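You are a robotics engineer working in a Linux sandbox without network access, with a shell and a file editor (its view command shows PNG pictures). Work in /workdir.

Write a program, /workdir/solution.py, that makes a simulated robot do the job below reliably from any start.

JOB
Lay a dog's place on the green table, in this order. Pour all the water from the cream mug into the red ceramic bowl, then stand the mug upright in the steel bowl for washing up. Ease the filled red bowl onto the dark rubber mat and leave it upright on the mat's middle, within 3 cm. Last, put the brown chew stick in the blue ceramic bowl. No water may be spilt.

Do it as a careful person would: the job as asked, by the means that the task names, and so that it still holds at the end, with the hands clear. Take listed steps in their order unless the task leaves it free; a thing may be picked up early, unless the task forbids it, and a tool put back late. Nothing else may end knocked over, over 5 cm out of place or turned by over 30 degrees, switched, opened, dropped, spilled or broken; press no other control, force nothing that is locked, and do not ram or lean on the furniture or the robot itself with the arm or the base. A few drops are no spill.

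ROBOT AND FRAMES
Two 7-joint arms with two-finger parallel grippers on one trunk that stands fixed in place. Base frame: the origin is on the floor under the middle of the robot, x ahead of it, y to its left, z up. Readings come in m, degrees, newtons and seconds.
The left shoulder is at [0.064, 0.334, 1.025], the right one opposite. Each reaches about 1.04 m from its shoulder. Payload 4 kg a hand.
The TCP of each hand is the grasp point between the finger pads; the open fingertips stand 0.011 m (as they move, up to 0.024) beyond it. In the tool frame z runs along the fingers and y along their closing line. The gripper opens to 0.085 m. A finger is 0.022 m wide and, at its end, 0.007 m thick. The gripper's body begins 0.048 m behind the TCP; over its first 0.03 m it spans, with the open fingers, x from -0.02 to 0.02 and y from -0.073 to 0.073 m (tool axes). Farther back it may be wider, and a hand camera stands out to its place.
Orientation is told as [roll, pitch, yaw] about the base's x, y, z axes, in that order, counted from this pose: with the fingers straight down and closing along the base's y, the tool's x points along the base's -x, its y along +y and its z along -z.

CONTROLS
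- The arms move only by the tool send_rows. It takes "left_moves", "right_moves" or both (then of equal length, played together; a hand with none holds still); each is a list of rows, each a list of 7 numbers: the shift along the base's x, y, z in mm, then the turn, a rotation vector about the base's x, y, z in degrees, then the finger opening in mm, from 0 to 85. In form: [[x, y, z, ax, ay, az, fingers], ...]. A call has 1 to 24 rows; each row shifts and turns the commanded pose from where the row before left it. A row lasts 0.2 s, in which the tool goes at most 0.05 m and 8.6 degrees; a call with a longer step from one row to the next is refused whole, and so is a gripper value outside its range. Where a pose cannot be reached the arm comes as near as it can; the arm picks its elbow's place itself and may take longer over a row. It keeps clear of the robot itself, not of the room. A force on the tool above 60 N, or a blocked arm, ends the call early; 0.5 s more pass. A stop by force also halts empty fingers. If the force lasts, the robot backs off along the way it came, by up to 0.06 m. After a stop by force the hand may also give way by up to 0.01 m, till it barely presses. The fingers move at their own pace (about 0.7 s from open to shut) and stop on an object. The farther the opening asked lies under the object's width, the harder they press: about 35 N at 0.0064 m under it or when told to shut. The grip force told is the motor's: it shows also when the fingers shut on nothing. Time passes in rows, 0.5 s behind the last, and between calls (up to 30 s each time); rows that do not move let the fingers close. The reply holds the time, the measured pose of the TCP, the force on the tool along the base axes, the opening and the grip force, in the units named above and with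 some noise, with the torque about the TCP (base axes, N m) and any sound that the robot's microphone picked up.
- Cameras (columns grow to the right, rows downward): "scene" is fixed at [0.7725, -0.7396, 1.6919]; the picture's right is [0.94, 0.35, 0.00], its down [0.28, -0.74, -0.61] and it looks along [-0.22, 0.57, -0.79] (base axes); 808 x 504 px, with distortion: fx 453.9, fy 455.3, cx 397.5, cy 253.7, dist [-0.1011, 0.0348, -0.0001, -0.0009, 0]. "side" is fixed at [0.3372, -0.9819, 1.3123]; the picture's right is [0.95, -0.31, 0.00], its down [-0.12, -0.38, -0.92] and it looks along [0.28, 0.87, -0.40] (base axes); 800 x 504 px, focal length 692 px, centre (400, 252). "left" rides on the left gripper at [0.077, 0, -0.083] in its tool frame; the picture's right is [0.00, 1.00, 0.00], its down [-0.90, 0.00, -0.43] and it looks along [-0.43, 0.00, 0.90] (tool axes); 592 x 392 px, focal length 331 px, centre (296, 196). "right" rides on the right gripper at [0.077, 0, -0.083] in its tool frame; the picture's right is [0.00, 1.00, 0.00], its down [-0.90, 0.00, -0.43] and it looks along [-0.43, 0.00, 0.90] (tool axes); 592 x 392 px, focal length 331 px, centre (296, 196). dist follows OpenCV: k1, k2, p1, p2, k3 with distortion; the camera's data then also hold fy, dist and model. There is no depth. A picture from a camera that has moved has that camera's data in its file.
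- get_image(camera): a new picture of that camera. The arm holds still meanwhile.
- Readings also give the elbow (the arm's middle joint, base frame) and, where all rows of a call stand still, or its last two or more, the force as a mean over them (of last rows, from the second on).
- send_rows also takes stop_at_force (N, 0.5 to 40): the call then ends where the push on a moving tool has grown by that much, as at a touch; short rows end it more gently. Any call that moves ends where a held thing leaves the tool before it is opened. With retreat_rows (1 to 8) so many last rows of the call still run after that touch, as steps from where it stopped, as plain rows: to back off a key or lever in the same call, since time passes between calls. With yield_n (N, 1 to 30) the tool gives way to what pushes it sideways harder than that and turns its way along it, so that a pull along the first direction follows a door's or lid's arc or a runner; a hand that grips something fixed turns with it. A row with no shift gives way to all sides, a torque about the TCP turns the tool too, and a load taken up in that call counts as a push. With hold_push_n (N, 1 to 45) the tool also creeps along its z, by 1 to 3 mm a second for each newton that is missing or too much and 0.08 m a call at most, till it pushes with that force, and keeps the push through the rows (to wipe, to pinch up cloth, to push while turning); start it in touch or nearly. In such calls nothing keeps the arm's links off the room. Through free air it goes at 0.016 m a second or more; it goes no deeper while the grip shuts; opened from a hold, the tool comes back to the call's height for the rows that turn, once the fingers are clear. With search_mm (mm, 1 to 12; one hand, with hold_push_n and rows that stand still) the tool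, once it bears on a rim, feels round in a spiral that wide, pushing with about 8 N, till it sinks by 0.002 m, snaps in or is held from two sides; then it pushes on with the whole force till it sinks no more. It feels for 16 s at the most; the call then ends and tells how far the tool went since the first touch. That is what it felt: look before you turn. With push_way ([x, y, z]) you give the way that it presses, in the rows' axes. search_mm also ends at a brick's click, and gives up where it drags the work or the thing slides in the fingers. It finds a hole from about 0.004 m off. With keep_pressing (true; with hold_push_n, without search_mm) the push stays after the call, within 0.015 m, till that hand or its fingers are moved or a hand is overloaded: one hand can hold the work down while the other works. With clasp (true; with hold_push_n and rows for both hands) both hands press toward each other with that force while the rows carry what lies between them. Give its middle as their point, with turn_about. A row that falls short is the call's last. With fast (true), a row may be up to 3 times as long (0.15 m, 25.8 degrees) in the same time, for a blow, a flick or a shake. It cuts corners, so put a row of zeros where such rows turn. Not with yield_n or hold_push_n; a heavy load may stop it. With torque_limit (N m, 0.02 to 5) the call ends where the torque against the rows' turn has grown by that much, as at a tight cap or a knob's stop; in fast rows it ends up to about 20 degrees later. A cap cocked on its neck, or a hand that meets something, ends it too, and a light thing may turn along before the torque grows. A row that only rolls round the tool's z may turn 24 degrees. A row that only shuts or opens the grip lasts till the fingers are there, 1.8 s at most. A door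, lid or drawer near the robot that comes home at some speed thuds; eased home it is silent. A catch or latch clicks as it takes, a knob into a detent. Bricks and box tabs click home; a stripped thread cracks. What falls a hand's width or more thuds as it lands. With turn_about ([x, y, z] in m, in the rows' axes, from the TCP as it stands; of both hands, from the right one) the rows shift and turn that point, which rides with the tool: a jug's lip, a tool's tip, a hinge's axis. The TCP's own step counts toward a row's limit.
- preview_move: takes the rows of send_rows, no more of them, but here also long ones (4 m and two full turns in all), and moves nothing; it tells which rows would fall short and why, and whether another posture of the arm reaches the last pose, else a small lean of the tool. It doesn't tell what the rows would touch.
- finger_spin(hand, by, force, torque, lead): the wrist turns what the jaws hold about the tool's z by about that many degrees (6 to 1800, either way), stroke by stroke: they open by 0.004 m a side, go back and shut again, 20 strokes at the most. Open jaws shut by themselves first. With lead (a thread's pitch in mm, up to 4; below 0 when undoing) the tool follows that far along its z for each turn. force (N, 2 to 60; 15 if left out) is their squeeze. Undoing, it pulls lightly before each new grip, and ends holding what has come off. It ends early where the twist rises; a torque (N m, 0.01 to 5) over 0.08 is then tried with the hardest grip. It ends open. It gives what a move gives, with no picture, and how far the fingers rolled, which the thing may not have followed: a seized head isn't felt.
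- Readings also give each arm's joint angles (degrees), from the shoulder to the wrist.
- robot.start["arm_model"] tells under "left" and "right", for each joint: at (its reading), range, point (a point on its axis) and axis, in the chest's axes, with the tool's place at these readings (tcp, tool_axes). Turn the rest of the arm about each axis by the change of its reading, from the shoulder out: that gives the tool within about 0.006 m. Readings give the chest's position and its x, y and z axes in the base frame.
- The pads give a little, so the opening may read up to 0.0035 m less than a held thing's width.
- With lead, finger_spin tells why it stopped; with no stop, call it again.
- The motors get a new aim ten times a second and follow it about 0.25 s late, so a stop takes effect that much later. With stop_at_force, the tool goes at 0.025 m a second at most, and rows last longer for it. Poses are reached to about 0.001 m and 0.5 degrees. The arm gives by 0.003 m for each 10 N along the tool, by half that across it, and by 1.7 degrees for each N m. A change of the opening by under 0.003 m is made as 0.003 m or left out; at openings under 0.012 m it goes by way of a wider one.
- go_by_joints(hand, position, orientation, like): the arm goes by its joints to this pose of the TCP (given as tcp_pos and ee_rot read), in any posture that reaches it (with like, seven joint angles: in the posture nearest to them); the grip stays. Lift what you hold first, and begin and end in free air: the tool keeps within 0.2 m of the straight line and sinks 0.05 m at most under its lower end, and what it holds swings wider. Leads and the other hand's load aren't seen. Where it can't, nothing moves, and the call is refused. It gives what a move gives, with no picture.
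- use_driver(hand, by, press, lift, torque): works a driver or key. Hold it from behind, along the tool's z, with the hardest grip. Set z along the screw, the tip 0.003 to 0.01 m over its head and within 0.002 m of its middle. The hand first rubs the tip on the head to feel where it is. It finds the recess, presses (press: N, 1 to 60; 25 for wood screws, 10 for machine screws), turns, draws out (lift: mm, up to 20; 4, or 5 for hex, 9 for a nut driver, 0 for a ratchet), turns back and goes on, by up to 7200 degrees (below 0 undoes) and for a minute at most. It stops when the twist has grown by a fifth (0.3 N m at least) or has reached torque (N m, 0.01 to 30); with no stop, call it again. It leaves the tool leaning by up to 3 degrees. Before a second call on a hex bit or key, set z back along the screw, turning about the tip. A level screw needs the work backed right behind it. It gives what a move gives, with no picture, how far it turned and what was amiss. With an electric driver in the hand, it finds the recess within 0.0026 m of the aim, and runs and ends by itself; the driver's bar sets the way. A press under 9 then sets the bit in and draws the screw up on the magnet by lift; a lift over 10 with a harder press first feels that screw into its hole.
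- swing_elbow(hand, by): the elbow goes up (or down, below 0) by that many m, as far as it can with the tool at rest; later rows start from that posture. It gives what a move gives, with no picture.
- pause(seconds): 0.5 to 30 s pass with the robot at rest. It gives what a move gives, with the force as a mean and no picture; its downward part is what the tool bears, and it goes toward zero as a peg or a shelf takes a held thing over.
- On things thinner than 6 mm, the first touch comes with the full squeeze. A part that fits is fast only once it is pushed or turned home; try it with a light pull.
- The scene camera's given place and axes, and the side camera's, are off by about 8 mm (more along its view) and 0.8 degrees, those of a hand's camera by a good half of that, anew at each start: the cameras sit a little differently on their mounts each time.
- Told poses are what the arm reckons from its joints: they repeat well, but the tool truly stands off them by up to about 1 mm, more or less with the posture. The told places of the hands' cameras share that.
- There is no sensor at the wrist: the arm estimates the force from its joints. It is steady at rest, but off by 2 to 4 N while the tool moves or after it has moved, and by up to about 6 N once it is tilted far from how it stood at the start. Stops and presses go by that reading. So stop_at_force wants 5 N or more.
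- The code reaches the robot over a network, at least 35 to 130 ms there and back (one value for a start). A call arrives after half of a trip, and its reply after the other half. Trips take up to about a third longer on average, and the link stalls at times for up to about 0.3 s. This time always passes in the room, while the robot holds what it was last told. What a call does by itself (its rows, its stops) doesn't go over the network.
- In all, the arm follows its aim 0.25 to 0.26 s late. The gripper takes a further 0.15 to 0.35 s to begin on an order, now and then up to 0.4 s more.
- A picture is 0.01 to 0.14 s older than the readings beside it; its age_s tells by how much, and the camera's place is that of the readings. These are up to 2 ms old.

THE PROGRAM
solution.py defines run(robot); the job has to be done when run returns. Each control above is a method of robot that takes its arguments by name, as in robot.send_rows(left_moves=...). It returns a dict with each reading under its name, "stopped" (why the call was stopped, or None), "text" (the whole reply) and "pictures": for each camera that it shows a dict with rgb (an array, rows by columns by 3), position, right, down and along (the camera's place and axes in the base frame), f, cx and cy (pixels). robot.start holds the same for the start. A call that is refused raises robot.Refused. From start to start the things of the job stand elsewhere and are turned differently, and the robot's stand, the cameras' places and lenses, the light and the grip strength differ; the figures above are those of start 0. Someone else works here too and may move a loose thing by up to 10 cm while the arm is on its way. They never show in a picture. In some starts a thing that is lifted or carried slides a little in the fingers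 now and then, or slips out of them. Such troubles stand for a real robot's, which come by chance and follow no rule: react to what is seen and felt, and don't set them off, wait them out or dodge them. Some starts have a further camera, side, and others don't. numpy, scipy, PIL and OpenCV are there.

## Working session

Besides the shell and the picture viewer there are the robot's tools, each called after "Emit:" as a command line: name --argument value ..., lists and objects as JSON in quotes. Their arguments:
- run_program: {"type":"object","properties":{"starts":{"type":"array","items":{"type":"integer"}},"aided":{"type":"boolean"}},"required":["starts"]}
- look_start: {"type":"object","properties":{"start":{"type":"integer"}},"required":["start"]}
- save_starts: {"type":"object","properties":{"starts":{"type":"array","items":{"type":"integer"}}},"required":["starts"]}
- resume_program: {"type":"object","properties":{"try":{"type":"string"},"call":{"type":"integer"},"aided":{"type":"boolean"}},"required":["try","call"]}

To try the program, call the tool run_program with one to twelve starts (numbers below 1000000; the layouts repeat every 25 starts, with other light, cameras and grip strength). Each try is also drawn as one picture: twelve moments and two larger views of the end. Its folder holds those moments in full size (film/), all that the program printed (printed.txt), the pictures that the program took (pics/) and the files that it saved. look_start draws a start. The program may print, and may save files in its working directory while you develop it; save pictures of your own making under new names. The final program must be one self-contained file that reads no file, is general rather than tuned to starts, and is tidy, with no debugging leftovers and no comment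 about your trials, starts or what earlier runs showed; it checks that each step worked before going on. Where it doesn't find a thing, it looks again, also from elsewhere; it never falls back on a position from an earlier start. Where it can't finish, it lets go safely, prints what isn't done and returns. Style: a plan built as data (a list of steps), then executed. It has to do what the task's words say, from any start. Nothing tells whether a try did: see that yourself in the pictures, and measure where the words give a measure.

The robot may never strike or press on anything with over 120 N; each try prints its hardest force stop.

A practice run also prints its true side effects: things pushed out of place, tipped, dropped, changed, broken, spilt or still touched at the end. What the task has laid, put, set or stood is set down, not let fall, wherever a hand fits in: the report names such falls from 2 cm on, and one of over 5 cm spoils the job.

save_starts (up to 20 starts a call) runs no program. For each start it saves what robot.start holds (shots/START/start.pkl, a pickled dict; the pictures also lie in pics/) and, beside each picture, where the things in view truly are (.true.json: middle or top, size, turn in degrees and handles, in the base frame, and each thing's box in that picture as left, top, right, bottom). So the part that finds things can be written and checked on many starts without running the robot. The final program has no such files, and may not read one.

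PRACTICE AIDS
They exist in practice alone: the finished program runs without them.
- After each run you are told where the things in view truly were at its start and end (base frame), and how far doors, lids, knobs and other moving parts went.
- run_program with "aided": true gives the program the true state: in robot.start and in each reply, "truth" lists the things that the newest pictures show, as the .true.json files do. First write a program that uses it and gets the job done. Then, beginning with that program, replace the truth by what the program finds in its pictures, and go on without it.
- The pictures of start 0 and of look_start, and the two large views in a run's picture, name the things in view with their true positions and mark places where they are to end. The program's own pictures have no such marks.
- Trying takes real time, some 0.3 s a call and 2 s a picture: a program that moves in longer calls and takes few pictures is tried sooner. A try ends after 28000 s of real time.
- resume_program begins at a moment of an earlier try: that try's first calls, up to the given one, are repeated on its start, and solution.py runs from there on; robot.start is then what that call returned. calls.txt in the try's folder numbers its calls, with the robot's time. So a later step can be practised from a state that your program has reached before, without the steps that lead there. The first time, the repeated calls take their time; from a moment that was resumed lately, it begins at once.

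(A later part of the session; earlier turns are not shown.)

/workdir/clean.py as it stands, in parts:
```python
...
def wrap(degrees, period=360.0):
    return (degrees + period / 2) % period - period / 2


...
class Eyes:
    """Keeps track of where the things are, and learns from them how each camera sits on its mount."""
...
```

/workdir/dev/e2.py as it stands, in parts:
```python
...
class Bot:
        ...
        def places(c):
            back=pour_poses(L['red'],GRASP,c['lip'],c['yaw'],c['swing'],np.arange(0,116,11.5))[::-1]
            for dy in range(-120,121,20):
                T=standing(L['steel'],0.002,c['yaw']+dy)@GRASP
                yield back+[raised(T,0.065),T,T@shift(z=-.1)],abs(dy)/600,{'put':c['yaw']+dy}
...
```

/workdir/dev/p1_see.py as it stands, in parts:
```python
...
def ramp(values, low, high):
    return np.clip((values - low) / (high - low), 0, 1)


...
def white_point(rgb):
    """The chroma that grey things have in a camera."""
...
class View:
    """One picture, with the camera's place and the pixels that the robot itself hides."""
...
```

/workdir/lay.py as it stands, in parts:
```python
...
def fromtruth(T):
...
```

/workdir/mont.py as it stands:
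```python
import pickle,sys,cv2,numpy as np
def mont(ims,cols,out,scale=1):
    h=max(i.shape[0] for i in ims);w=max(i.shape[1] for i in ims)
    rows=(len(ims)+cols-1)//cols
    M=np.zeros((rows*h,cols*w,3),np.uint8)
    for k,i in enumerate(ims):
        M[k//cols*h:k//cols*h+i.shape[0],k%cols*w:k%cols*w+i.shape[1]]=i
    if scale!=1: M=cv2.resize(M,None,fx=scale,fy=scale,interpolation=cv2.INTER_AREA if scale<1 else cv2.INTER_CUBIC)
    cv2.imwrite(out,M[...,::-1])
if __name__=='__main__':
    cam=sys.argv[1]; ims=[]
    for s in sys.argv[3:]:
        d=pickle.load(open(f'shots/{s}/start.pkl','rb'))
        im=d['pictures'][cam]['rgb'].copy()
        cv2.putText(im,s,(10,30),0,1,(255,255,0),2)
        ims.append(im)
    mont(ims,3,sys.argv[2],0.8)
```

```bash
cd /workdir; cat dev/p3_job.py; cat dev/devwrap.py
```

```text
# ---------------------------------------------------------------- the robot

class Rig:
    """The robot's controls, in terms of poses."""

    def __init__(self, robot):
        self.robot, self.state = robot, dict(robot.start)
        self.arms = {hand: Arm(robot.start, hand) for hand in HANDS}
        self.asked = dict.fromkeys(HANDS, OPEN)

    def call(self, control, **arguments):
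        try:
            reply = getattr(self.robot, control)(**arguments)
        except self.robot.Refused as refusal:
            raise Setback(f"{control} was refused: {refusal}") from refusal
        self.state.update(reply)
        return reply

    def pose(self, hand):
        pose = shift(*self.state[f"{hand}_tcp_pos"])
        pose[:3, :3] = Rotation.from_euler("xyz", self.state[f"{hand}_ee_rot"], degrees=True).as_matrix()
        return pose @ turn("y", 180)

    def joints(self, hand):
        return np.radians(self.state[f"{hand}_joint angles"])

    def width(self, hand):
        return self.state[f"{hand}_opening"]

    def balls(self, hand):
        """Balls round the arm and its hand, as they stand."""
        _, points, _ = self.arms[hand].frames(self.joints(hand)[None])
        balls = hand_balls(self.width(hand))
        links = np.r_[link_points(points)[0], [[*points[0, 0, :2], z] for z in (0.8, 0.9)]]
        return np.r_[np.c_[carry_points(self.pose(hand), balls[:, :3]), balls[:, 3]], at_height(links, 0.06)]

    def send(self, hand, rows, **options):
        rows = at_height(rows, self.asked[hand] * 1000)
        return self.call("send_rows", **{f"{hand}_moves": rows.tolist()}, **options)["stopped"]

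    def move(self, hand, poses, speed=0.2, turn_speed=35.0, touch=None):
        """Go through the poses, starting and stopping softly. With touch (N), tell whether a touch ended it."""
        path = Path([self.pose(hand), *poses])
        durations = path.durations(speed * 0.2, turn_speed * 0.2)
        calls = int(np.ceil(durations.sum() / 21))
        share = durations.sum() / calls
        count = int(np.ceil(share)) + 3
        pace = np.minimum(4, np.minimum(np.arange(1, count + 1), np.arange(count, 0, -1)))
        for call in range(calls):
            goals = path.at((call + np.cumsum(pace) / pace.sum()) * share, durations)
            rows = Path([self.pose(hand), *goals])
            stopped = self.send(hand, np.c_[rows.shifts * 1000, np.degrees(rows.turns)],
                                stop_at_force=touch) if touch else self.send(hand, np.c_[rows.shifts * 1000, np.degrees(rows.turns)])
            if stopped and touch:
                return True
            if stopped:
                raise Setback(stopped)
            if Path([self.pose(hand), goals[-1]]).durations(0.008, 3.0)[0] > 1:
                raise Setback(f"the {hand} hand fell short of its goal")
        return False

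    def grip(self, hand, opening):
        self.asked[hand] = opening
        self.send(hand, np.zeros((1, 6)))

    def repose(self, hand, pose, joints):
        """Go by the joints to a pose in free air, in the given posture."""
        if np.abs(joints - self.joints(hand)).max() < 0.05:
            return
        angles = Rotation.from_matrix((pose @ turn("y", 180))[:3, :3]).as_euler("xyz", degrees=True)
        reply = self.call("go_by_joints", hand=hand, position=pose[:3, 3].tolist(), orientation=angles.tolist(),
                          like=np.degrees(joints).tolist())
        if reply["stopped"]:
            raise Setback(reply["stopped"])


# ---------------------------------------------------------------- handling things

@dataclass(frozen=True)
class Handling:
    """How a thing is taken: the opening before the grip, the widths of a good grip, its balls and its pace."""
    opening: float
    widths: tuple
    balls: np.ndarray
    speed: float
    turn_speed: float


HANDLING = {
    "mug": Handling(OPEN, (0.072, 0.083),
                    at_height(np.r_[ring(0.034, 0.005, 12), ring(0.034, 0.089, 12)], 0.005), 0.09, 22.0),
    "red bowl": Handling(0.030, (0.002, 0.012),
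                         at_height(np.r_[ring(0.070, 0.040, 24), ring(0.047, 0.005, 16)], 0.005), 0.05, 12.0),
    "stick": Handling(0.032, (0.009, 0.024),
                      np.array([(x, 0, 0.008, 0.008) for x in np.linspace(-0.052, 0.052, 7)]), 0.12, 30.0),
}
STANDOFF = 0.10
OVER_BOWLS = 0.065
GUARD_FORCE = 8.0


@dataclass
class Hold:
    """A thing in a hand: the tool's pose in the thing's frame, and the pose it was taken from."""
    name: str
    hand: str
    grasp: np.ndarray
    origin: np.ndarray


class Job:
    """What is known of the robot and the table, and the motions that all steps share."""

    def __init__(self, robot):
        self.rig, self.eyes = Rig(robot), Eyes(robot.start)
        self.hold = None
        self.lifts = dict.fromkeys(SHAPES, 0.0)
        self.first_views = [self.view(camera, picture) for camera, picture in robot.start["pictures"].items()]
        self.poured = False

    # Looking

    def view(self, camera, picture):
        view = self.eyes.view(camera, picture)
        for hand in HANDS:
            view.hide(self.rig.balls(hand))
        return view

    def look(self, camera, past_load=True):
        view = self.view(camera, self.rig.call("get_image", camera=camera)["pictures"][camera])
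        if self.hold and past_load:
            view.clear = view.without(carry_points(self.held_pose(), SHAPES[self.hold.name].hull(0.004)))
        return view

    def follow(self, name, cameras):
        """Look for a thing with one camera after another; return how far it has moved, or None if none sees it."""
        for camera in cameras:
            moved = self.eyes.follow(name, [self.look(camera)], self.lifts[name])
            if moved is not None:
                return moved
        return None

    def find(self, name, hand):
        moved = self.follow(name, [hand, *self.eyes.fixed_cameras])
        if moved is None:
            raise Setback(f"no camera shows the {name}")
        return moved

    def place(self, name):
        place = self.eyes.places[name]
        return standing(place, self.lifts[name], place[2])

    def survey(self, lookouts):
        """Look down on the table from (hand, x, y) lookouts, counted from its middle; return what is missing."""
        self.clear_hands()
        views = [self.look(camera) for camera in self.eyes.fixed_cameras]
        for hand, ahead, aside in lookouts:
            x, y = self.eyes.table.mean(axis=0) + [ahead, aside]
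            self.go_to(hand, shift(x, y, 1.19) @ leaning(25))
            views.append(self.look(hand))
            self.park(hand)
        missing = self.eyes.survey(views, self.lifts, self.first_views)
        self.first_views = []
        if not missing:
            self.eyes.table = table_outline(views)
            self.eyes.posts = other_things(views, self.eyes.table, self.eyes.places)
        return missing

    # Rehearsing

    def room(self, hand, *ignored):
        posts = list(self.eyes.posts)
        for name in set(self.eyes.places) - {*ignored, "mat", self.hold and self.hold.name}:
            top = TABLE_Z + self.lifts[name] + SHAPES[name].height
            if name == "stick":
                parts = [(x, 0.011) for x in np.linspace(-0.052, 0.052, 7)]
            else:
                parts = [(0.0, VESSELS[name].radius)] + [(HANDLE_REACH - 0.012, 0.014)] * (name == "mug")
            posts += [(*(self.place(name) @ [x, 0, 0, 1])[:2], radius, top) for x, radius in parts]
        mast = [(0.0, 0.0, z, 0.06) for z in np.arange(0.8, 1.8, 0.1)]
        other = HANDS[1 - HANDS.index(hand)]
        return Room(self.eyes.table, np.array(posts), np.r_[mast, self.rig.balls(other)])

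    def here(self, hand):
        grasp = self.hold.grasp if self.hold else np.eye(4)
        return [Course(self.rig.arms[hand], self.rig.joints(hand), self.rig.pose(hand), grasp)]

    def ways_up(self, course):
        """Ways from a low pose to the free air, away from the wall, where the arm may change its posture."""
        x, y, z = course.pose[:3, 3]
        back = min(0.0, self.eyes.table[1, 0] - 0.30 - x)
        for height, outward in product((1.09, 1.16), (0.0, 0.08)):
            away = course.pose[:2, 3] - course.arm.shoulder[:2]
            aside = outward * away / np.linalg.norm(away) if back == 0 else (back, 0.0)
            rise = max(height - z, 0.0)
            poses = [raised(course.pose, min(rise, 0.06)), shift(*aside, rise) @ course.pose]
            yield poses, outward / 4, {"way up": poses}

    def ways_to_take(self, hand, name, grasps):
        """Rehearse coming down to each (grasp, cost) of a thing, in each posture that reaches it."""
        arm, room, balls = self.rig.arms[hand], self.room(hand, name), hand_balls(HANDLING[name].opening)
        grasps = [(grasp, cost) for grasp, cost in grasps
                  if distance((self.place(name) @ grasp @ [0, 0, -0.31, 1])[:3], arm.shoulder) < 0.73]
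        grasps = sorted(grasps, key=lambda option: option[1])[:60]
        entries = [self.place(name) @ grasp @ shift(z=-STANDOFF) for grasp, _ in grasps]
        courses = [Course(arm, joints, entry, grasp, cost=cost, choices={"entry": (entry, joints)})
                   for (grasp, cost), entry, postures in zip(grasps, entries, arm.postures(entries) if entries else [])
                   for joints in postures]
        by_entry = {}
        for course in sorted(extend(courses, self.room(hand), hand_balls(OPEN), self.ways_up), key=lambda c: c.ease - c.cost):
            entry, joints = course["entry"]
            by_entry[id(joints)] = replace(course, pose=entry, joints=joints,
                                           choices={**course.choices, "posture": course.joints})
        return extend(list(by_entry.values()), room, balls, lambda c: [([self.place(name) @ c.grasp], 0.0, {})])

    def carry(self, courses, name, options, *ignored):
        """Rehearse each (poses of the thing, cost, choices) of options(course) with the thing in the hand."""
        if not courses:
            return []
        handling = HANDLING[name]

        def tool_options(course):
            return [([pose @ course.grasp for pose in poses], cost, choices) for poses, cost, choices in options(course)]

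        return extend(courses, self.room(courses[0].arm.hand, name, *ignored), hand_balls(np.mean(handling.widths)),
                      tool_options, handling.balls)

    # Moving the empty hands

    def go_to(self, hand, pose):
        arm = self.rig.arms[hand]
        joints = np.radians([[0, 15, 0, 80, 0, 70, 0]])
        for _ in range(30):
            joints, _ = arm.step(joints, pose[None])
        self.rig.repose(hand, pose, joints[0])

    def park(self, hand):
        """Rise into the free air and wait at the hand's own side."""
        x, _, z = self.rig.pose(hand)[:3, 3]
        if z < 1.08 or x > self.eyes.table[1, 0] - 0.28:
            ways = best(extend(self.here(hand), self.room(hand), hand_balls(self.rig.width(hand)), self.ways_up), 1)
            self.rig.move(hand, ways[0]["way up"] if ways else next(self.ways_up(self.here(hand)[0]))[0], 0.15)
        self.go_to(hand, shift(0.30, 1.55 * self.rig.arms[hand].shoulder[1], 1.22) @ leaning(10))
        if self.rig.asked[hand] != OPEN:
            self.rig.grip(hand, OPEN)

    def clear_hands(self):
        for hand in sorted(HANDS, key=lambda hand: self.rig.pose(hand)[2, 3]):
            self.park(hand)

    # Taking, carrying and setting down

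    def take(self, name, grasps, onward):
        """Take a thing with the hand, grasp and posture that suit onward(courses) best."""
        courses = [course for hand in HANDS for course in onward(best(self.ways_to_take(hand, name, grasps), 40))]
        if not courses:
            raise Setback(f"no way was found to take the {name} and bring it where it belongs")
        course = best(courses, 1)[0]
        rig, hand, handling = self.rig, course.arm.hand, HANDLING[name]
        print(f"taking the {name} with the {hand} hand")
        self.park(HANDS[1 - HANDS.index(hand)])
        planned = self.place(name)
        rig.repose(hand, course["way up"][-1], course["posture"])
        rig.move(hand, [course["way up"][0], course["entry"][0]])
        try:
            for standoff in (0.065, 0.04, 0.02, 0.0, None):
                if self.follow(name, [hand]) is None:
                    raise Setback(f"the {hand} hand does not see the {name}")
                if Path([planned, self.place(name)]).durations(0.012, 10.0)[0] > 1:
                    raise Setback(f"the {name} has been moved")
                if rig.asked[hand] != handling.opening:
                    rig.grip(hand, handling.opening)
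                if standoff is not None:
                    goal = self.place(name) @ course.grasp @ shift(z=-standoff)
                    if rig.move(hand, [goal], 0.04, touch=GUARD_FORCE):
                        raise Setback(f"the hand touched something on its way to the {name}")
            rig.grip(hand, 0.0)
            if not handling.widths[0] < rig.width(hand) < handling.widths[1]:
                rig.grip(hand, handling.opening)
                raise Setback(f"the fingers missed the {name}")
        except Setback:
            rig.move(hand, [course["entry"][0]], 0.06)
            raise
        self.hold = Hold(name, hand, np.linalg.inv(self.place(name)) @ rig.pose(hand), self.place(name))
        self.eyes.forget(name)

    def held_pose(self):
        return self.rig.pose(self.hold.hand) @ np.linalg.inv(self.hold.grasp)

    def check_hold(self):
        hold = self.hold
        self.look(hold.hand, past_load=False)
        if self.rig.width(hold.hand) < HANDLING[hold.name].widths[0]:
            raise Setback(f"the {hold.name} has slipped out of the fingers")

    def bring(self, poses, speed=None, turn_speed=None, touch=None):
        """Move the held thing through the poses; with touch (N), tell whether a touch ended the move."""
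        hold, handling = self.hold, HANDLING[self.hold.name]
        touched = self.rig.move(hold.hand, [pose @ hold.grasp for pose in poses], speed or handling.speed,
                                turn_speed or handling.turn_speed, touch)
        self.check_hold()
        return touched

    def lower(self, pose, beyond=0.004):
        """Lower the held thing until it bears on something; return its height over the pose."""
        self.bring([raised(pose, -beyond)], speed=0.015, touch=6.0)
        return self.held_pose()[2, 3] - pose[2, 3]

    def release(self, lift):
        """Let go of the held thing, which now lies `lift` above the table, and draw back from it."""
        hold, pose = self.hold, self.held_pose()
        self.eyes.places[hold.name], self.lifts[hold.name] = np.r_[pose[:2, 3], yaw_of(pose)], lift
        self.hold = None
        self.rig.grip(hold.hand, HANDLING[hold.name].opening)
        self.rig.move(hold.hand, [self.rig.pose(hold.hand) @ shift(z=-STANDOFF)], 0.06)
        return hold.hand


# ---------------------------------------------------------------- the steps

LOOKOUTS = ((("right", -0.05, -0.20), ("left", -0.05, 0.05)),
            (("right", -0.14, -0.02), ("left", -0.10, -0.16)),
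            (("right", -0.05, -0.34), ("left", -0.05, 0.25)))


def survey_table(job):
    if job.eyes.table is None:
        job.eyes.table = table_outline(job.first_views)
    for lookouts in LOOKOUTS:
        missing = job.survey(lookouts)
        if not missing:
            return
    raise Impossible("not found: " + ", ".join(missing))


def mug_grasps():
    """Round the mug's body from aslant above, with the handle ahead of the hand or under it."""
    return [(turn("z", side + off) @ shift(z=0.073) @ leaning(45), abs(off) / 500)
            for side, off in product((0, 180), range(-42, 43, 12))]


LAST_TILT = 112


def pour_poses(bowl, lip, yaw, swing, tilts):
    """Poses of the mug as it tips over its lip, which stays near the bowl's middle.

    lip is counted from the handle. The mug may swing round as it tips, so that the wrist mainly rolls.
    """
    poses = []
    for tilt in tilts:
        way = yaw + lip + swing * tilt
        height = OVER_BOWLS + max(MUG.height * np.cos(np.radians(tilt)), 0.012)
        poses.append(standing(bowl[:2] - 0.016 * heading(way), height, way) @ turn("y", tilt)
                     @ shift(-MUG.radius, 0, -MUG.height) @ turn("z", -lip))
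    return poses


def ways_to_pour(job, courses):
    tilts = np.linspace(0, LAST_TILT, 11)

    def options(course):
        start, facing = course.thing, bearing(course.grasp[:2, 2])
        lifted = standing(start[:2, 3], OVER_BOWLS, yaw_of(start))
        for side, turned, swing in product((-1, 1), range(-140, 141, 20), (0.0, 0.7)):
            pour = (facing + 50 * side, yaw_of(start) + turned, swing * side)
            if abs(wrap(pour[0])) > 55:
                yield [lifted, *pour_poses(job.eyes.places["red bowl"], *pour, tilts)], abs(turned) / 700, {"pour": pour}

    def back(course):
        return [(pour_poses(job.eyes.places["red bowl"], *course["pour"], tilts[::-1]), 0.0, {})]

    return job.carry(best(job.carry(courses, "mug", options), 40), "mug", back)


def mug_goal(job, yaw):
    """The mug in the steel bowl, a little off its middle to leave room for the handle."""
    return standing(job.eyes.places["steel bowl"][:2] - 0.005 * heading(yaw), 0.004, yaw)


def ways_to_stand(job, courses):
    def over(course):
        start = course.thing
        lifted = standing(start[:2, 3], OVER_BOWLS, yaw_of(start))
        for turned in range(-150, 151, 15):
            goal = mug_goal(job, yaw_of(start) + turned)
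            hover = standing(goal[:2, 3], OVER_BOWLS, yaw_of(goal))
            short = shift(*(-0.07 * heading(bearing((goal @ course.grasp)[:2, 2])))) @ hover
            yield [lifted, short, hover], abs(turned) / 900, {"short of bowl": short, "yaw": yaw_of(goal)}

    def down(course):
        goal = mug_goal(job, course["yaw"]) @ course.grasp
        return [([goal, goal @ shift(z=-STANDOFF)], 0.0, {})]

    courses = best(job.carry(courses, "mug", over), 60)
    return courses and extend(courses, job.room(courses[0].arm.hand, "mug", "steel bowl"), hand_balls(OPEN), down)


def choose(courses, purpose):
    if not courses:
        raise Setback(f"no way was found to {purpose} with this grasp")
    return best(courses, 1)[0]


def pour_water(job):
    def onward(courses):
        return ways_to_stand(job, ways_to_pour(job, courses))

    if not job.hold:
        job.take("mug", mug_grasps(), onward)
    hand = job.hold.hand
    job.find("red bowl", hand)
    pour = choose(onward(job.here(hand)), "pour")["pour"]

    def poses(first, last):
        return pour_poses(job.eyes.places["red bowl"], *pour, np.linspace(first, last, 2 + int(abs(last - first) / 5)))

    start = job.held_pose()
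    job.bring([standing(start[:2, 3], OVER_BOWLS, yaw_of(start))], speed=0.05)
    job.bring(poses(0, 0))
    stages = (0, 30, 45, 60, 72, 84, 98, LAST_TILT)
    for first, last in zip(stages, stages[1:]):
        moved = job.follow("red bowl", [hand, *job.eyes.fixed_cameras] if first <= 30 else [hand])
        if moved and moved > 0.01:
            raise Setback("the red bowl has been moved")
        job.bring(poses(first, last), turn_speed=18.0 if first == 0 else 10.0)
    job.rig.call("pause", seconds=2.5)
    job.bring(poses(LAST_TILT, 0), 0.15, 30.0)
    job.poured = True


def stand_mug(job):
    if not job.hold:
        job.take("mug", mug_grasps(), lambda courses: ways_to_stand(job, courses))
    hand = job.hold.hand
    course = choose(ways_to_stand(job, job.here(hand)), "reach the steel bowl")
    start = job.held_pose()
    job.bring([standing(start[:2, 3], OVER_BOWLS, yaw_of(start)), course["short of bowl"]])
    if job.find("steel bowl", hand) > 0.015:
        raise Setback("the steel bowl has been moved")
    goal = mug_goal(job, course["yaw"])
    job.bring([standing(goal[:2, 3], OVER_BOWLS, course["yaw"])])
    job.follow("steel bowl", job.eyes.fixed_cameras)
    if job.lower(goal) > 0.008:
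        raise Setback("the mug met something above the steel bowl's floor")
    job.release(0.004)


def mug_stands_in_bowl(job, hand):
    views = [job.look(hand)]
    seen = [job.eyes.follow(name, views, job.lifts[name]) for name in ("mug", "steel bowl")]
    return None not in seen and distance(job.eyes.places["mug"][:2], job.eyes.places["steel bowl"][:2]) < 0.02


def bowl_grasps():
    """A pinch of the rim, leaning like the bowl's wall."""
    return [(turn("z", way) @ shift(-0.0725, 0, 0.046) @ leaning(PINCH_LEAN) @ turn("z", side), 0.0)
            for way, side in product(range(0, 360, 20), (-90, 90))]


PINCH_LEAN = 16.5
BOWL_LIFT = 0.012


def ways_to_mat(job, courses):
    mat = job.eyes.places["mat"][:2]

    def options(course):
        start, yaw = course.thing[:2, 3], yaw_of(course.thing)
        across = heading(bearing(mat - start) + 90)
        for bend, height, turned in product((0, -0.05, 0.05, -0.1, 0.1), (BOWL_LIFT, OVER_BOWLS), (0, -30, 30)):
            poses = [standing(start, height, yaw), standing((start + mat) / 2 + bend * across, height, yaw + turned / 2),
                     standing(mat, height, yaw + turned), standing(mat, BOWL_LIFT, yaw + turned)]
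            yield poses, 2 * abs(bend) + 12 * (height - BOWL_LIFT) + abs(turned) / 400, {"to mat": poses}

    return job.carry(courses, "red bowl", options)


def ease_bowl(job):
    if not job.hold:
        job.take("red bowl", bowl_grasps(), lambda courses: ways_to_mat(job, courses))
    hand = job.hold.hand
    lifted, *poses = choose(ways_to_mat(job, job.here(hand)), "reach the mat")["to mat"]
    job.bring([lifted], speed=0.015)
    job.bring(poses)
    if job.find("mat", hand) > 0.01:
        raise Setback("the mat has been moved")
    job.lower(standing(poses[-1][:2, 3], MAT_SIZE[2], yaw_of(poses[-1])), beyond=0.002)
    job.release(MAT_SIZE[2])


def stick_grasps():
    """Across the stick, with the finger tips just above the table; a lean along the stick is preferred to a roll."""
    tips = np.array([(x, side * (width / 2 + 0.005), reach) for x, side in product((-0.009, 0.009), (-1, 1))
                     for width, reach in ((HANDLING["stick"].opening, 0.022), (STICK_SIZE[1], 0.0235))])
    grasps = []
    for way, along, lean, roll in product((0, 180), (0, -0.02), (0, 15, 30, 42, 54), range(-32, 33, 8)):
        grasp = turn("z", way) @ shift(along, 0, STICK_SIZE[2] / 2) @ turn("x", roll) @ leaning(lean)
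        back = (0.002 - carry_points(grasp, tips)[:, 2].min()) / -grasp[2, 2]
        grasps.append((grasp @ shift(z=-back), abs(roll) / 40 + lean / 400 + abs(along) * 3))
    return grasps


STICK_REST = 0.022


def ways_to_blue_bowl(job, courses):
    bowl = job.eyes.places["blue bowl"][:2]

    def over(course):
        start, yaw = course.thing[:2, 3], yaw_of(course.thing)
        for turned in range(-120, 121, 15):
            poses = [standing(start, OVER_BOWLS, yaw), standing(bowl, OVER_BOWLS, yaw + turned)]
            yield poses, abs(turned) / 900, {"to bowl": poses}

    def down(course):
        goal = standing(bowl, STICK_REST - 0.008, yaw_of(course.thing)) @ course.grasp
        return [([goal, goal @ shift(z=-STANDOFF)], 0.0, {})]

    courses = best(job.carry(courses, "stick", over), 60)
    return courses and extend(courses, job.room(courses[0].arm.hand, "stick", "blue bowl"),
                              hand_balls(HANDLING["stick"].opening), down)


def put_stick(job):
    if not job.hold:
        job.take("stick", stick_grasps(), lambda courses: ways_to_blue_bowl(job, courses))
    hand = job.hold.hand
    lifted, hover = choose(ways_to_blue_bowl(job, job.here(hand)), "reach the blue bowl")["to bowl"]
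    job.bring([lifted], speed=0.06)
    job.bring([hover])
    if job.find("blue bowl", hand) > 0.012:
        raise Setback("the blue bowl has been moved")
    goal = standing(job.eyes.places["blue bowl"], STICK_REST, yaw_of(hover))
    job.lower(goal, beyond=0.010)
    job.release(STICK_REST)


def run(robot):
    job = Job(robot)
    survey_table(job)
    for step in (pour_water, stand_mug, ease_bowl, put_stick):
        for attempt in range(4):
            try:
                step(job)
                break
            except Setback as setback:
                print("SETBACK", setback)
                if job.hold and job.rig.width(job.hold.hand) < HANDLING[job.hold.name].widths[0]:
                    job.hold = None
                if not job.hold:
                    survey_table(job)
        if not job.hold:
            hand = min(HANDS, key=lambda hand: job.rig.pose(hand)[2, 3])
            job.look(hand)
            if step is stand_mug:
                print("stands", mug_stands_in_bowl(job, hand))
            job.clear_hands()
    job.look("scene")


# ==== development wrapper: logs every call ====
_real_run = run
def run(robot):
    import pickle, time, traceback, builtins
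    log = []
    def strip(rep):
        r = dict(rep)
        r['pictures'] = {c: {**{k: v for k, v in p.items() if k != 'rgb'}, 'png': cv2.imencode('.png', p['rgb'])[1]} for c, p in rep.get('pictures', {}).items()}
        return r
    class Proxy:
        Refused = robot.Refused
        start = {k: v for k, v in robot.start.items() if k != 'truth'}
        def __getattr__(s, name):
            def f(**kw):
                try: rep = getattr(robot, name)(**kw)
                except robot.Refused as e:
                    log.append((name, kw, {'refused': str(e)})); raise
                log.append((name, kw, strip(rep)))
                if rep.get('stopped'): print('   [%d] stop: %s' % (len(log) - 1, rep['stopped'][:110]))
                for k, v in rep.items():
                    if 'sound' in k or 'hear' in k: print('   [%d] %s: %s' % (len(log) - 1, k, v))
                return {k: v for k, v in rep.items() if k != 'truth'}
            return f
    log.append(('start', {}, strip(robot.start)))
    globals()['print'] = lambda *a: builtins.print('[%d]' % (len(log) - 1), *a)
    t0 = time.time()
    try: _real_run(Proxy())
    except Exception: builtins.print(traceback.format_exc()[-1500:])
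    finally:
        builtins.print('real %.0f s, cpu %.0f s' % (time.time() - t0, time.process_time()))
        pickle.dump(log, open('log.pkl', 'wb'))
```

```bash
cd /workdir; cat runs/005_start1/printed.txt; ls runs/005_start1 runs/005_start1/pics | head -100; cat pm.py; cat lay.py; tail -30 runs/005_start1/calls.txt
```

```text
[10] taking the mug with the left hand
[60]    [60] stop: stopped in row 14 (left hand): the force on the tool changed by as much as was asked; the commanded pose now l
Traceback (most recent call last):
  File "solution.py", line 1332, in run
    try: _real_run(Proxy())
         ~~~~~~~~~^^^^^^^^^
  File "solution.py", line 1301, in run
    print("stands", mug_stands_in_bowl(job, hand))
                    ~~~~~~~~~~~~~~~~~~^^^^^^^^^^^
  File "solution.py", line 1195, in mug_stands_in_bowl
    seen = [job.eyes.follow(name, views, job.lifts[name]) for name in ("mug", "steel bowl")]
            ~~~~~~~~~~~~~~~^^^^^^^^^^^^^^^^^^^^^^^^^^^^^^
  File "solution.py", line 548, in follow
    raise Setback(f"the {name} is no longer where it was")
<run_path>.Setback: the mug is no longer where it was

real 250 s, cpu 16 s
runs/005_start1:
calls.txt
film
film.png
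log.pkl
pics
printed.txt
solution.py

runs/005_start1/pics:
000_left.json
000_left.png
000_right.json
000_right.png
000_scene.json
000_scene.png
000_side.json
000_side.png
005_scene.json
005_scene.png
006_side.json
006_side.png
009_right.json
009_right.png
013_left.json
013_left.png
019_left.json
019_left.png
021_left.json
021_left.png
024_left.json
024_left.png
026_left.json
026_left.png
029_left.json
029_left.png
031_left.json
031_left.png
034_left.json
034_left.png
036_left.json
036_left.png
037_left.json
037_left.png
040_left.json
040_left.png
041_left.json
041_left.png
043_left.json
043_left.png
044_left.json
044_left.png
047_left.json
047_left.png
048_left.json
048_left.png
050_left.json
050_left.png
051_left.json
051_left.png
054_left.json
054_left.png
055_left.json
055_left.png
057_left.json
057_left.png
058_left.json
058_left.png
061_left.json
061_left.png
066_left.json
066_left.png
069_left.json
069_left.png
070_left.json
070_left.png
072_left.json
072_left.png
073_scene.json
073_scene.png
077_left.json
077_left.png
080_left.json
080_left.png
081_left.json
081_left.png
import sys,glob,cv2,os
from mont import mont
# usage: pm.py out cols scale files...
out,cols,sc=sys.argv[1],int(sys.argv[2]),float(sys.argv[3]); ims=[]
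for f in sys.argv[4:]:
    im=cv2.imread(f)[...,::-1].copy(); cv2.putText(im,f.split('/')[1][:14]+' '+os.path.basename(f)[:-4],(5,18),0,0.6,(255,255,0),2); ims.append(im)
mont(ims,cols,out,sc)
import json,glob,numpy as np
def layout(s):
    th={}
    for f in sorted(glob.glob(f'/workdir/shots/{s%25}/pics/*.true.json')):
        for t in json.load(open(f))['things']: th[(t['name'],tuple(t['centre']))]=t
    return fromtruth(list(th.values()))
def fromtruth(T):
    o={}
    for t in T:
        c=np.array(t['centre'][:2]); y=t.get('yaw',0)
        if t['name']=='mug': o['mug']=np.r_[c-0.019*np.array([np.cos(np.radians(y)),np.sin(np.radians(y))]),y]
        if t['name']=='counter mat': o['mat']=np.r_[c,y]
        if t['name']=='chew stick': o['stick']=np.r_[c,y]
        if t['name']=='dog bowl' and t['size'][0]>0.155: o['steel bowl']=np.r_[c,0]
        if t['name']=='coat mask pail handle': o['pail']=np.r_[t['pivot'][:2],0]
    B=sorted([t for t in T if t['name']=='dog bowl' and t['size'][0]<0.155],key=lambda t:t['centre'][0])
    if len(B)==2: o['red bowl']=np.r_[B[0]['centre'][:2],0]; o['blue bowl']=np.r_[B[1]['centre'][:2],0]
    return o
36 75.5 s get_image
37 75.6 s get_image
38 78.8 s send_rows
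39 78.9 s get_image
40 79.0 s get_image
41 82.3 s send_rows
42 82.4 s get_image
43 82.5 s get_image
44 86.0 s send_rows
45 86.1 s get_image
46 86.2 s get_image
47 89.7 s send_rows
48 89.8 s get_image
49 92.9 s pause
50 96.4 s send_rows
51 100.0 s send_rows
52 100.1 s get_image
53 105.1 s send_rows
54 105.2 s get_image
55 105.2 s get_image
56 107.7 s send_rows
57 107.8 s get_image
58 107.9 s get_image
59 111.8 s send_rows
60 115.4 s send_rows
61 115.5 s get_image
62 116.6 s send_rows
63 119.6 s send_rows
64 119.7 s get_image
65 119.8 s get_image
```

```bash
cd /workdir; wc -l dev/p*.py solution.py; python3 pm.py v/a.png 3 1.0 runs/005_start1/pics/0{69,70,72,77,80,81}_left.png
```

```text
   139 dev/p0_head.py
   411 dev/p1_see.py
   193 dev/p2_plan.py
   560 dev/p3_job.py
  1336 solution.py
  2639 total
```

View /workdir/v/a.png

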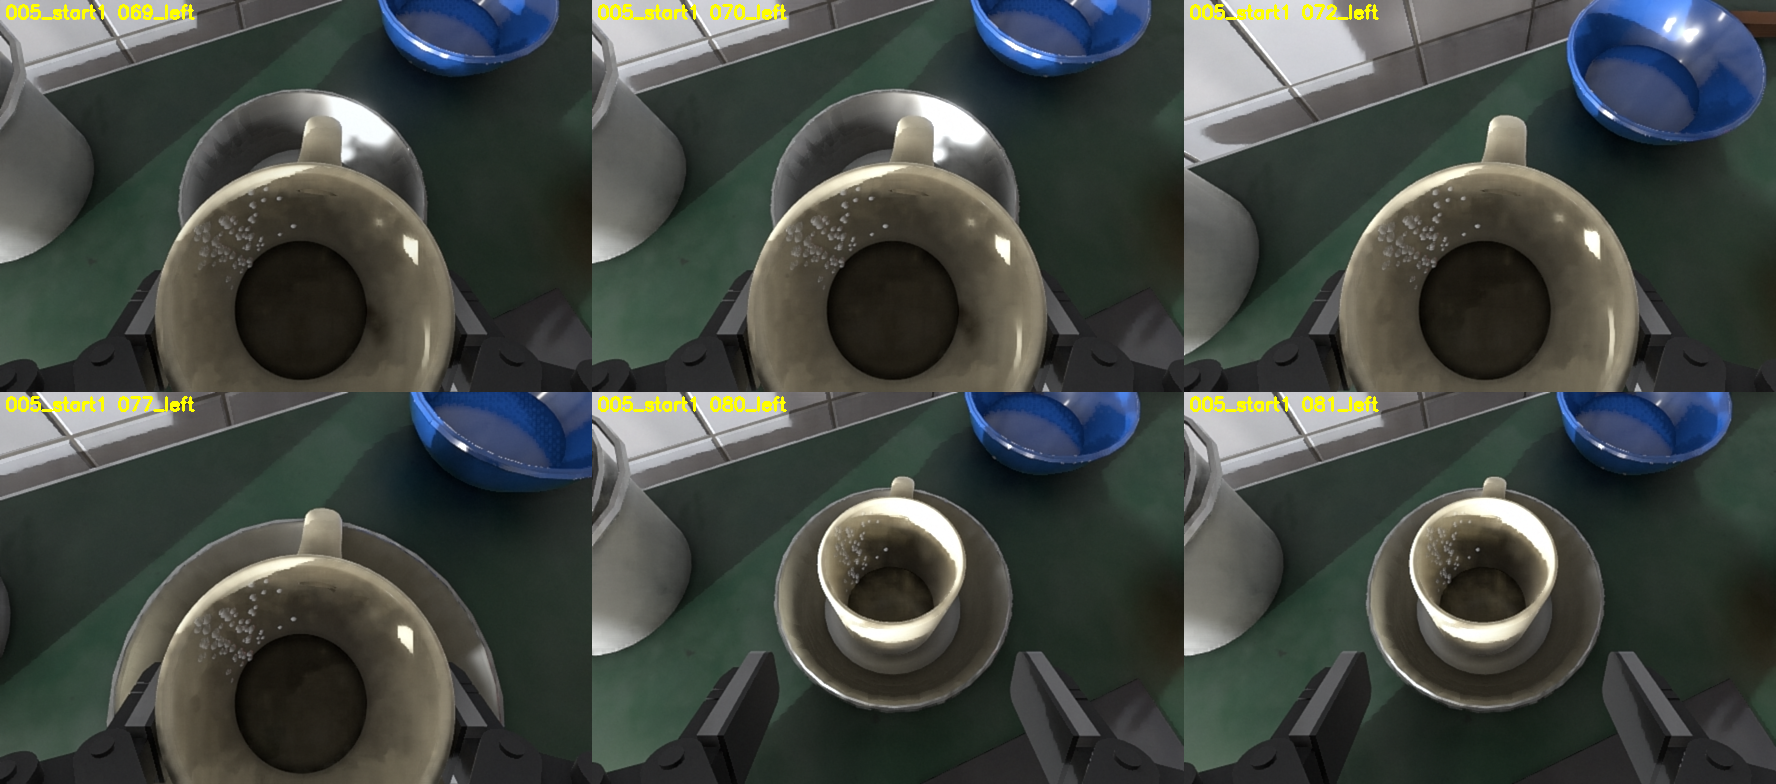

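```bash
cd /workdir; cat > rp.py <<'EOF'
"""offline replay helpers"""
import pickle,glob,cv2,numpy as np,importlib.util,sys
from lay import fromtruth
def load(run):
    d=glob.glob(f'/workdir/runs/{int(run):03d}_*')[0]
    return pickle.load(open(d+'/log.pkl','rb'))
def un(rep):
    r={k:v for k,v in rep.items() if k!='truth'}
    r['pictures']={c:{**{k:v for k,v in p.items() if k!='png'},'rgb':cv2.imdecode(p['png'],1)} for c,p in rep.get('pictures',{}).items()}
    return r
def mod(path='/workdir/clean.py'):
    spec=importlib.util.spec_from_file_location('m',path); m=importlib.util.module_from_spec(spec); sys.modules['m']=m; spec.loader.exec_module(m); return m
class End(BaseException): pass
class Fake:
    class Refused(Exception): pass
    def __init__(s,log,stop=None,hook=None): s.log=log; s.i=0; s.start=un(log[0][2]); s.stop=stop or len(log)-1; s.hook=hook
    def __getattr__(s,name):
        def f(**kw):
            if s.hook: s.hook(s.i)
            if s.i>=s.stop: raise End('end of log')
            s.i+=1; n,k,r=s.log[s.i]
            if n!=name or k.get('camera')!=kw.get('camera'): raise End(f'mismatch at {s.i}: {n} {k.get("camera")} vs {name} {kw.get("camera")}')
            if 'refused' in r: raise s.Refused(r['refused'])
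            return un(r)
        return f
def things(rep):
    t=rep.get('truth'); 
    if t is None: return []
    return t
EOF
python3 - <<'EOF'
from rp import *
L=load(5)
print(L[0][2].keys()); t=L[0][2]['truth']; print(type(t), t if not isinstance(t,list) else t[:12])
print(L[64][2]['truth'])
print(L[63][2].keys())
EOF
```

```text
dict_keys(['stopped', 'text', 't', 'left_tcp_pos', 'left_ee_rot', 'left_wrist_force', 'left_moment', 'left_opening', 'left_gripper_force', 'left_joint angles', 'left_elbow', 'right_tcp_pos', 'right_ee_rot', 'right_wrist_force', 'right_moment', 'right_opening', 'right_gripper_force', 'right_joint angles', 'right_elbow', 'chest position', 'chest axes', 'truth', 'pictures', 'arm_model'])
<class 'list'> [{'name': 'mug', 'centre': [0.406, -0.036, 0.847], 'size': [0.116, 0.078, 0.095], 'yaw': -85.0, 'tilt': 0, 'foot_top_z': [0.799, 0.894], 'handles': [[0.411, -0.089, 0.855]]}, {'name': 'dog bowl', 'centre': [0.589, -0.088, 0.822], 'size': [0.15, 0.15, 0.046], 'yaw': -56.0, 'tilt': 0, 'foot_top_z': [0.799, 0.845]}, {'name': 'dog bowl', 'centre': [0.705, 0.19, 0.824], 'size': [0.16, 0.16, 0.049], 'yaw': 180.0, 'tilt': 0, 'foot_top_z': [0.799, 0.848]}, {'name': 'counter mat', 'centre': [0.485, 0.17, 0.801], 'size': [0.26, 0.19, 0.002], 'yaw': -90.0, 'tilt': 0, 'foot_top_z': [0.8, 0.802]}, {'name': 'chew stick', 'centre': [0.832, -0.172, 0.807], 'size': [0.12, 0.016, 0.016], 'yaw': 65.0, 'tilt': 0, 'foot_top_z': [0.799, 0.815]}, {'name': 'dog bowl', 'centre': [0.822, -0.014, 0.822], 'size': [0.15, 0.15, 0.046], 'yaw': 96.0, 'tilt': 0, 'foot_top_z': [0.799, 0.845]}, {'name': 'coat mask pail handle', 'centre': [0.554, 0.365, 0.937], 'handles': [[0.562, 0.345, 0.961]], 'moves': 'turns', 'axis': [0.93, 0.37, 0.0], 'pivot': [0.54, 0.4, 0.895], 'now': 42.3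, 'shut_open': [-100.0, 100.0]}]
[{'name': 'mug', 'centre': [0.718, 0.184, 0.851], 'size': [0.116, 0.078, 0.095], 'yaw': -30.0, 'tilt': 0, 'foot_top_z': [0.803, 0.898], 'handles': [[0.764, 0.157, 0.859]]}, {'name': 'dog bowl', 'centre': [0.589, -0.088, 0.822], 'size': [0.15, 0.15, 0.046], 'yaw': -56.0, 'tilt': 0, 'foot_top_z': [0.799, 0.845]}, {'name': 'dog bowl', 'centre': [0.705, 0.19, 0.824], 'size': [0.16, 0.16, 0.049], 'yaw': 180.0, 'tilt': 0, 'foot_top_z': [0.799, 0.848]}, {'name': 'counter mat', 'centre': [0.485, 0.17, 0.801], 'size': [0.26, 0.19, 0.002], 'yaw': -90.0, 'tilt': 0, 'foot_top_z': [0.8, 0.802]}, {'name': 'chew stick', 'centre': [0.832, -0.172, 0.807], 'size': [0.12, 0.016, 0.016], 'yaw': 65.0, 'tilt': 0, 'foot_top_z': [0.799, 0.815]}, {'name': 'dog bowl', 'centre': [0.822, -0.014, 0.822], 'size': [0.15, 0.15, 0.046], 'yaw': 96.0, 'tilt': 0, 'foot_top_z': [0.799, 0.845]}, {'name': 'coat mask pail handle', 'centre': [0.554, 0.365, 0.937], 'handles': [[0.562, 0.345, 0.961]], 'moves': 'turns', 'axis': [0.93, 0.37, 0.0], 'pivot': [0.54, 0.4, 0.895], 'now': 42.3, 'shut_open': [-100.0, 100.0]}, {'name': 'folding grooming table', 'centre': [0.623, 0.19, 0.4], 'size': [0.563, 0.84, 0.8], 'yaw': 180.0, 'tilt': 0, 'foot_top_z': [0.0, 0.8]}, {'name': 'coat mask pail', 'centre': [0.54, 0.4, 0.856], 'size': [0.158, 0.158, 0.112], 'yaw': -158.0, 'tilt': 0, 'foot_top_z': [0.799, 0.912]}, {'name': 'coat balm pail handle', 'centre': [0.846, 0.354, 0.904], 'handles': [[0.861, 0.328, 0.899]], 'moves': 'turns', 'axis': [0.87, 0.5, 0.0], 'pivot': [0.82, 0.4, 0.913], 'now': 100.0, 'shut_open': [-100.0, 100.0]}, {'name': 'coat balm pail', 'centre': [0.82, 0.4, 0.865], 'size': [0.15, 0.15, 0.13], 'yaw': -150.0, 'tilt': 0, 'foot_top_z': [0.799, 0.93]}, {'name': 'bath front flap',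 'centre': [0.378, -0.541, 0.801], 'handles': [[0.05, -0.541, 0.91]], 'moves': 'turns', 'axis': [-1.0, 0.0, 0.0], 'pivot': [1.0, -0.53, 0.686], 'now': -0.0, 'shut_open': [0.0, 88.0]}]
dict_keys(['stopped', 'text', 't', 'left_tcp_pos', 'left_ee_rot', 'left_wrist_force', 'left_moment', 'left_opening', 'left_gripper_force', 'left_joint angles', 'left_elbow', 'right_tcp_pos', 'right_ee_rot', 'right_wrist_force', 'right_moment', 'right_opening', 'right_gripper_force', 'right_joint angles', 'right_elbow', "left joints allow a turn about the tool's z of", 'chest position', 'chest axes', 'truth', 'pictures'])
```

```bash
cd /workdir; cat > ev.py <<'EOF'
from rp import *
import traceback
run=int(sys.argv[1]); L=load(run)
m=mod(sys.argv[2] if len(sys.argv)>2 else '/workdir/clean.py')
F=Fake(L)
truth={}
def upd():
    for n,k,r in L[:F.i+1]:
        if r.get('pictures') and r.get('truth'): truth.update(fromtruth(r['truth']))
oc=m.Eyes.calibrate
def cal(self):
    oc(self); upd()
    print(F.i, ' '.join('%s %s'%(n[:5],np.round((p[:2]-truth[n][:2])*1000,1).tolist()+([round(m.wrap(p[2]-truth[n][2],360 if n=='mug' else 180))] if 'bowl' not in n else [])) for n,p in self.places.items() if n in truth))
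m.Eyes.calibrate=cal
try: m.run(F)
except End as e: print(e)
except Exception: traceback.print_exc(limit=-1)
EOF
python3 ev.py 5
```

```text
10 mug [1.0, 0.3, 1] red b [0.3, 2.1] blue  [-0.8, 2.4] steel [-0.8, 0.7] mat [0.2, 1.4, 0] stick [0.4, 2.9, 0]
taking the mug with the left hand
13 mug [0.8, -0.1, 1] red b [0.3, 2.1] blue  [-0.7, 2.6] steel [-1.0, 0.9] mat [0.1, 1.4, 0] stick [0.6, 3.0, 0]
15 mug [0.8, -0.1, 1] red b [0.3, 2.1] blue  [-0.7, 2.6] steel [-1.0, 0.9] mat [0.1, 1.4, 0] stick [0.6, 3.0, 0]
17 mug [0.8, -0.1, 1] red b [0.3, 2.1] blue  [-0.7, 2.6] steel [-0.9, 0.9] mat [0.1, 1.4, 0] stick [0.6, 3.0, 0]
19 mug [0.8, -0.1, 1] red b [0.3, 2.1] blue  [-0.7, 2.5] steel [-0.9, 0.8] mat [0.1, 1.4, 0] stick [0.6, 3.0, 0]
21 mug [0.7, -0.2, 1] red b [0.3, 2.0] blue  [-0.6, 2.5] steel [-0.9, 0.8] mat [0.1, 1.4, 0] stick [0.6, 2.9, 0]
23 mug [-0.3, -0.2, 1] red b [0.2, 1.8] blue  [-0.5, 2.3] steel [-0.6, 0.8] mat [0.2, 1.4, 0] stick [0.6, 2.6, 0]
28 mug [-130.5, 79.3, -39] red b [0.2, 1.7] blue  [-0.3, 2.1] steel [-0.5, 0.8] mat [0.3, 1.4, 0] stick [0.6, 2.4, 0]
31 mug [-122.1, 107.9, -56] red b [-0.0, 1.2] blue  [-0.3, 1.7] steel [-0.2, 0.7] mat [0.4, 1.4, 0] stick [0.5, 1.9, 0]
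34 mug [-126.3, 121.7, -62] red b [-0.1, 1.0] blue  [-0.2, 1.5] steel [-0.1, 0.6] mat [0.4, 1.4, 0] stick [0.5, 1.7, 0]
37 mug [-136.8, 129.9, -66] red b [0.0, 0.9] blue  [-0.1, 1.4] steel [0.0, 0.6] mat [0.4, 1.4, 0] stick [0.6, 1.6, 0]
40 mug [-147.7, 133.5, -68] red b [0.1, 0.7] blue  [0.1, 1.3] steel [0.1, 0.6] mat [0.4, 1.4, 0] stick [0.7, 1.5, 0]
43 mug [-158.6, 131.9, -69] red b [0.2, 0.6] blue  [0.1, 1.3] steel [0.2, 0.6] mat [0.3, 1.3, 0] stick [0.8, 1.4, 0]
46 mug [-172.5, 125.2, -70] red b [0.4, 0.5] blue  [0.3, 1.3] steel [0.3, 0.6] mat [0.3, 1.3, 0] stick [1.0, 1.4, 0]
55 mug [-232.5, -237.7, -54] red b [0.3, 0.5] blue  [0.2, 1.1] steel [0.5, 0.5] mat [0.4, 1.3, 0] stick [0.9, 1.2, 0]
58 mug [-295.5, -210.7, -54] red b [0.3, 0.5] blue  [0.3, 1.1] steel [0.5, 0.5] mat [0.4, 1.4, 0] stick [0.9, 1.2, 0]Traceback (most recent call last):
  File "/workdir/clean.py", line 548, in follow
    raise Setback(f"the {name} is no longer where it was")
m.Setback: the mug is no longer where it was
```

```bash
cd /workdir; cat > t6.py <<'EOF'
from rp import *
from mont import mont
m=mod()
L=load(5); F=Fake(L)
white=m.white_point(F.start['pictures']['left']['rgb'])
p=un(L[64][2])['pictures']['left']
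v=m.View('left',p,white,np.zeros(6))
b=v.rgb[...,1]
pale=v.colours['cream']*m.ramp(b/cv2.dilate(b,np.ones((11,11))),0.6,0.85)
ims=[p['rgb']]+[np.repeat((x*255).astype(np.uint8)[...,None],3,2) for x in (v.colours['cream'],v.colours['grey'],pale,np.maximum(v.colours['cream'],v.colours['grey']),v.colours['green'])]
mont(ims,3,'v/a.png',0.8)
EOF
python3 t6.py; ls runs/003_start0/pics runs/004_start0/pics | grep png | tr '\n' ' '
```

```text
000_left.png 000_right.png 000_scene.png 000_side.png 006_right.png 008_right.png 011_right.png 013_right.png 014_side.png 017_right.png 018_side.png 020_right.png 021_side.png 024_right.png 025_side.png 027_right.png 028_side.png 031_right.png 032_side.png 034_right.png 035_side.png 038_right.png 039_side.png 041_right.png 042_side.png 046_right.png 047_side.png 051_right.png 052_side.png 055_right.png 058_right.png 062_right.png 063_side.png 064_scene.png 067_right.png 071_right.png 072_side.png 074_right.png 075_side.png 077_right.png 080_right.png 082_right.png 083_side.png 087_right.png 088_side.png 091_right.png 094_right.png 095_side.png 102_right.png 106_right.png 107_side.png 109_right.png 110_side.png 112_right.png 114_right.png 118_right.png 119_side.png 122_right.png 123_side.png 
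```

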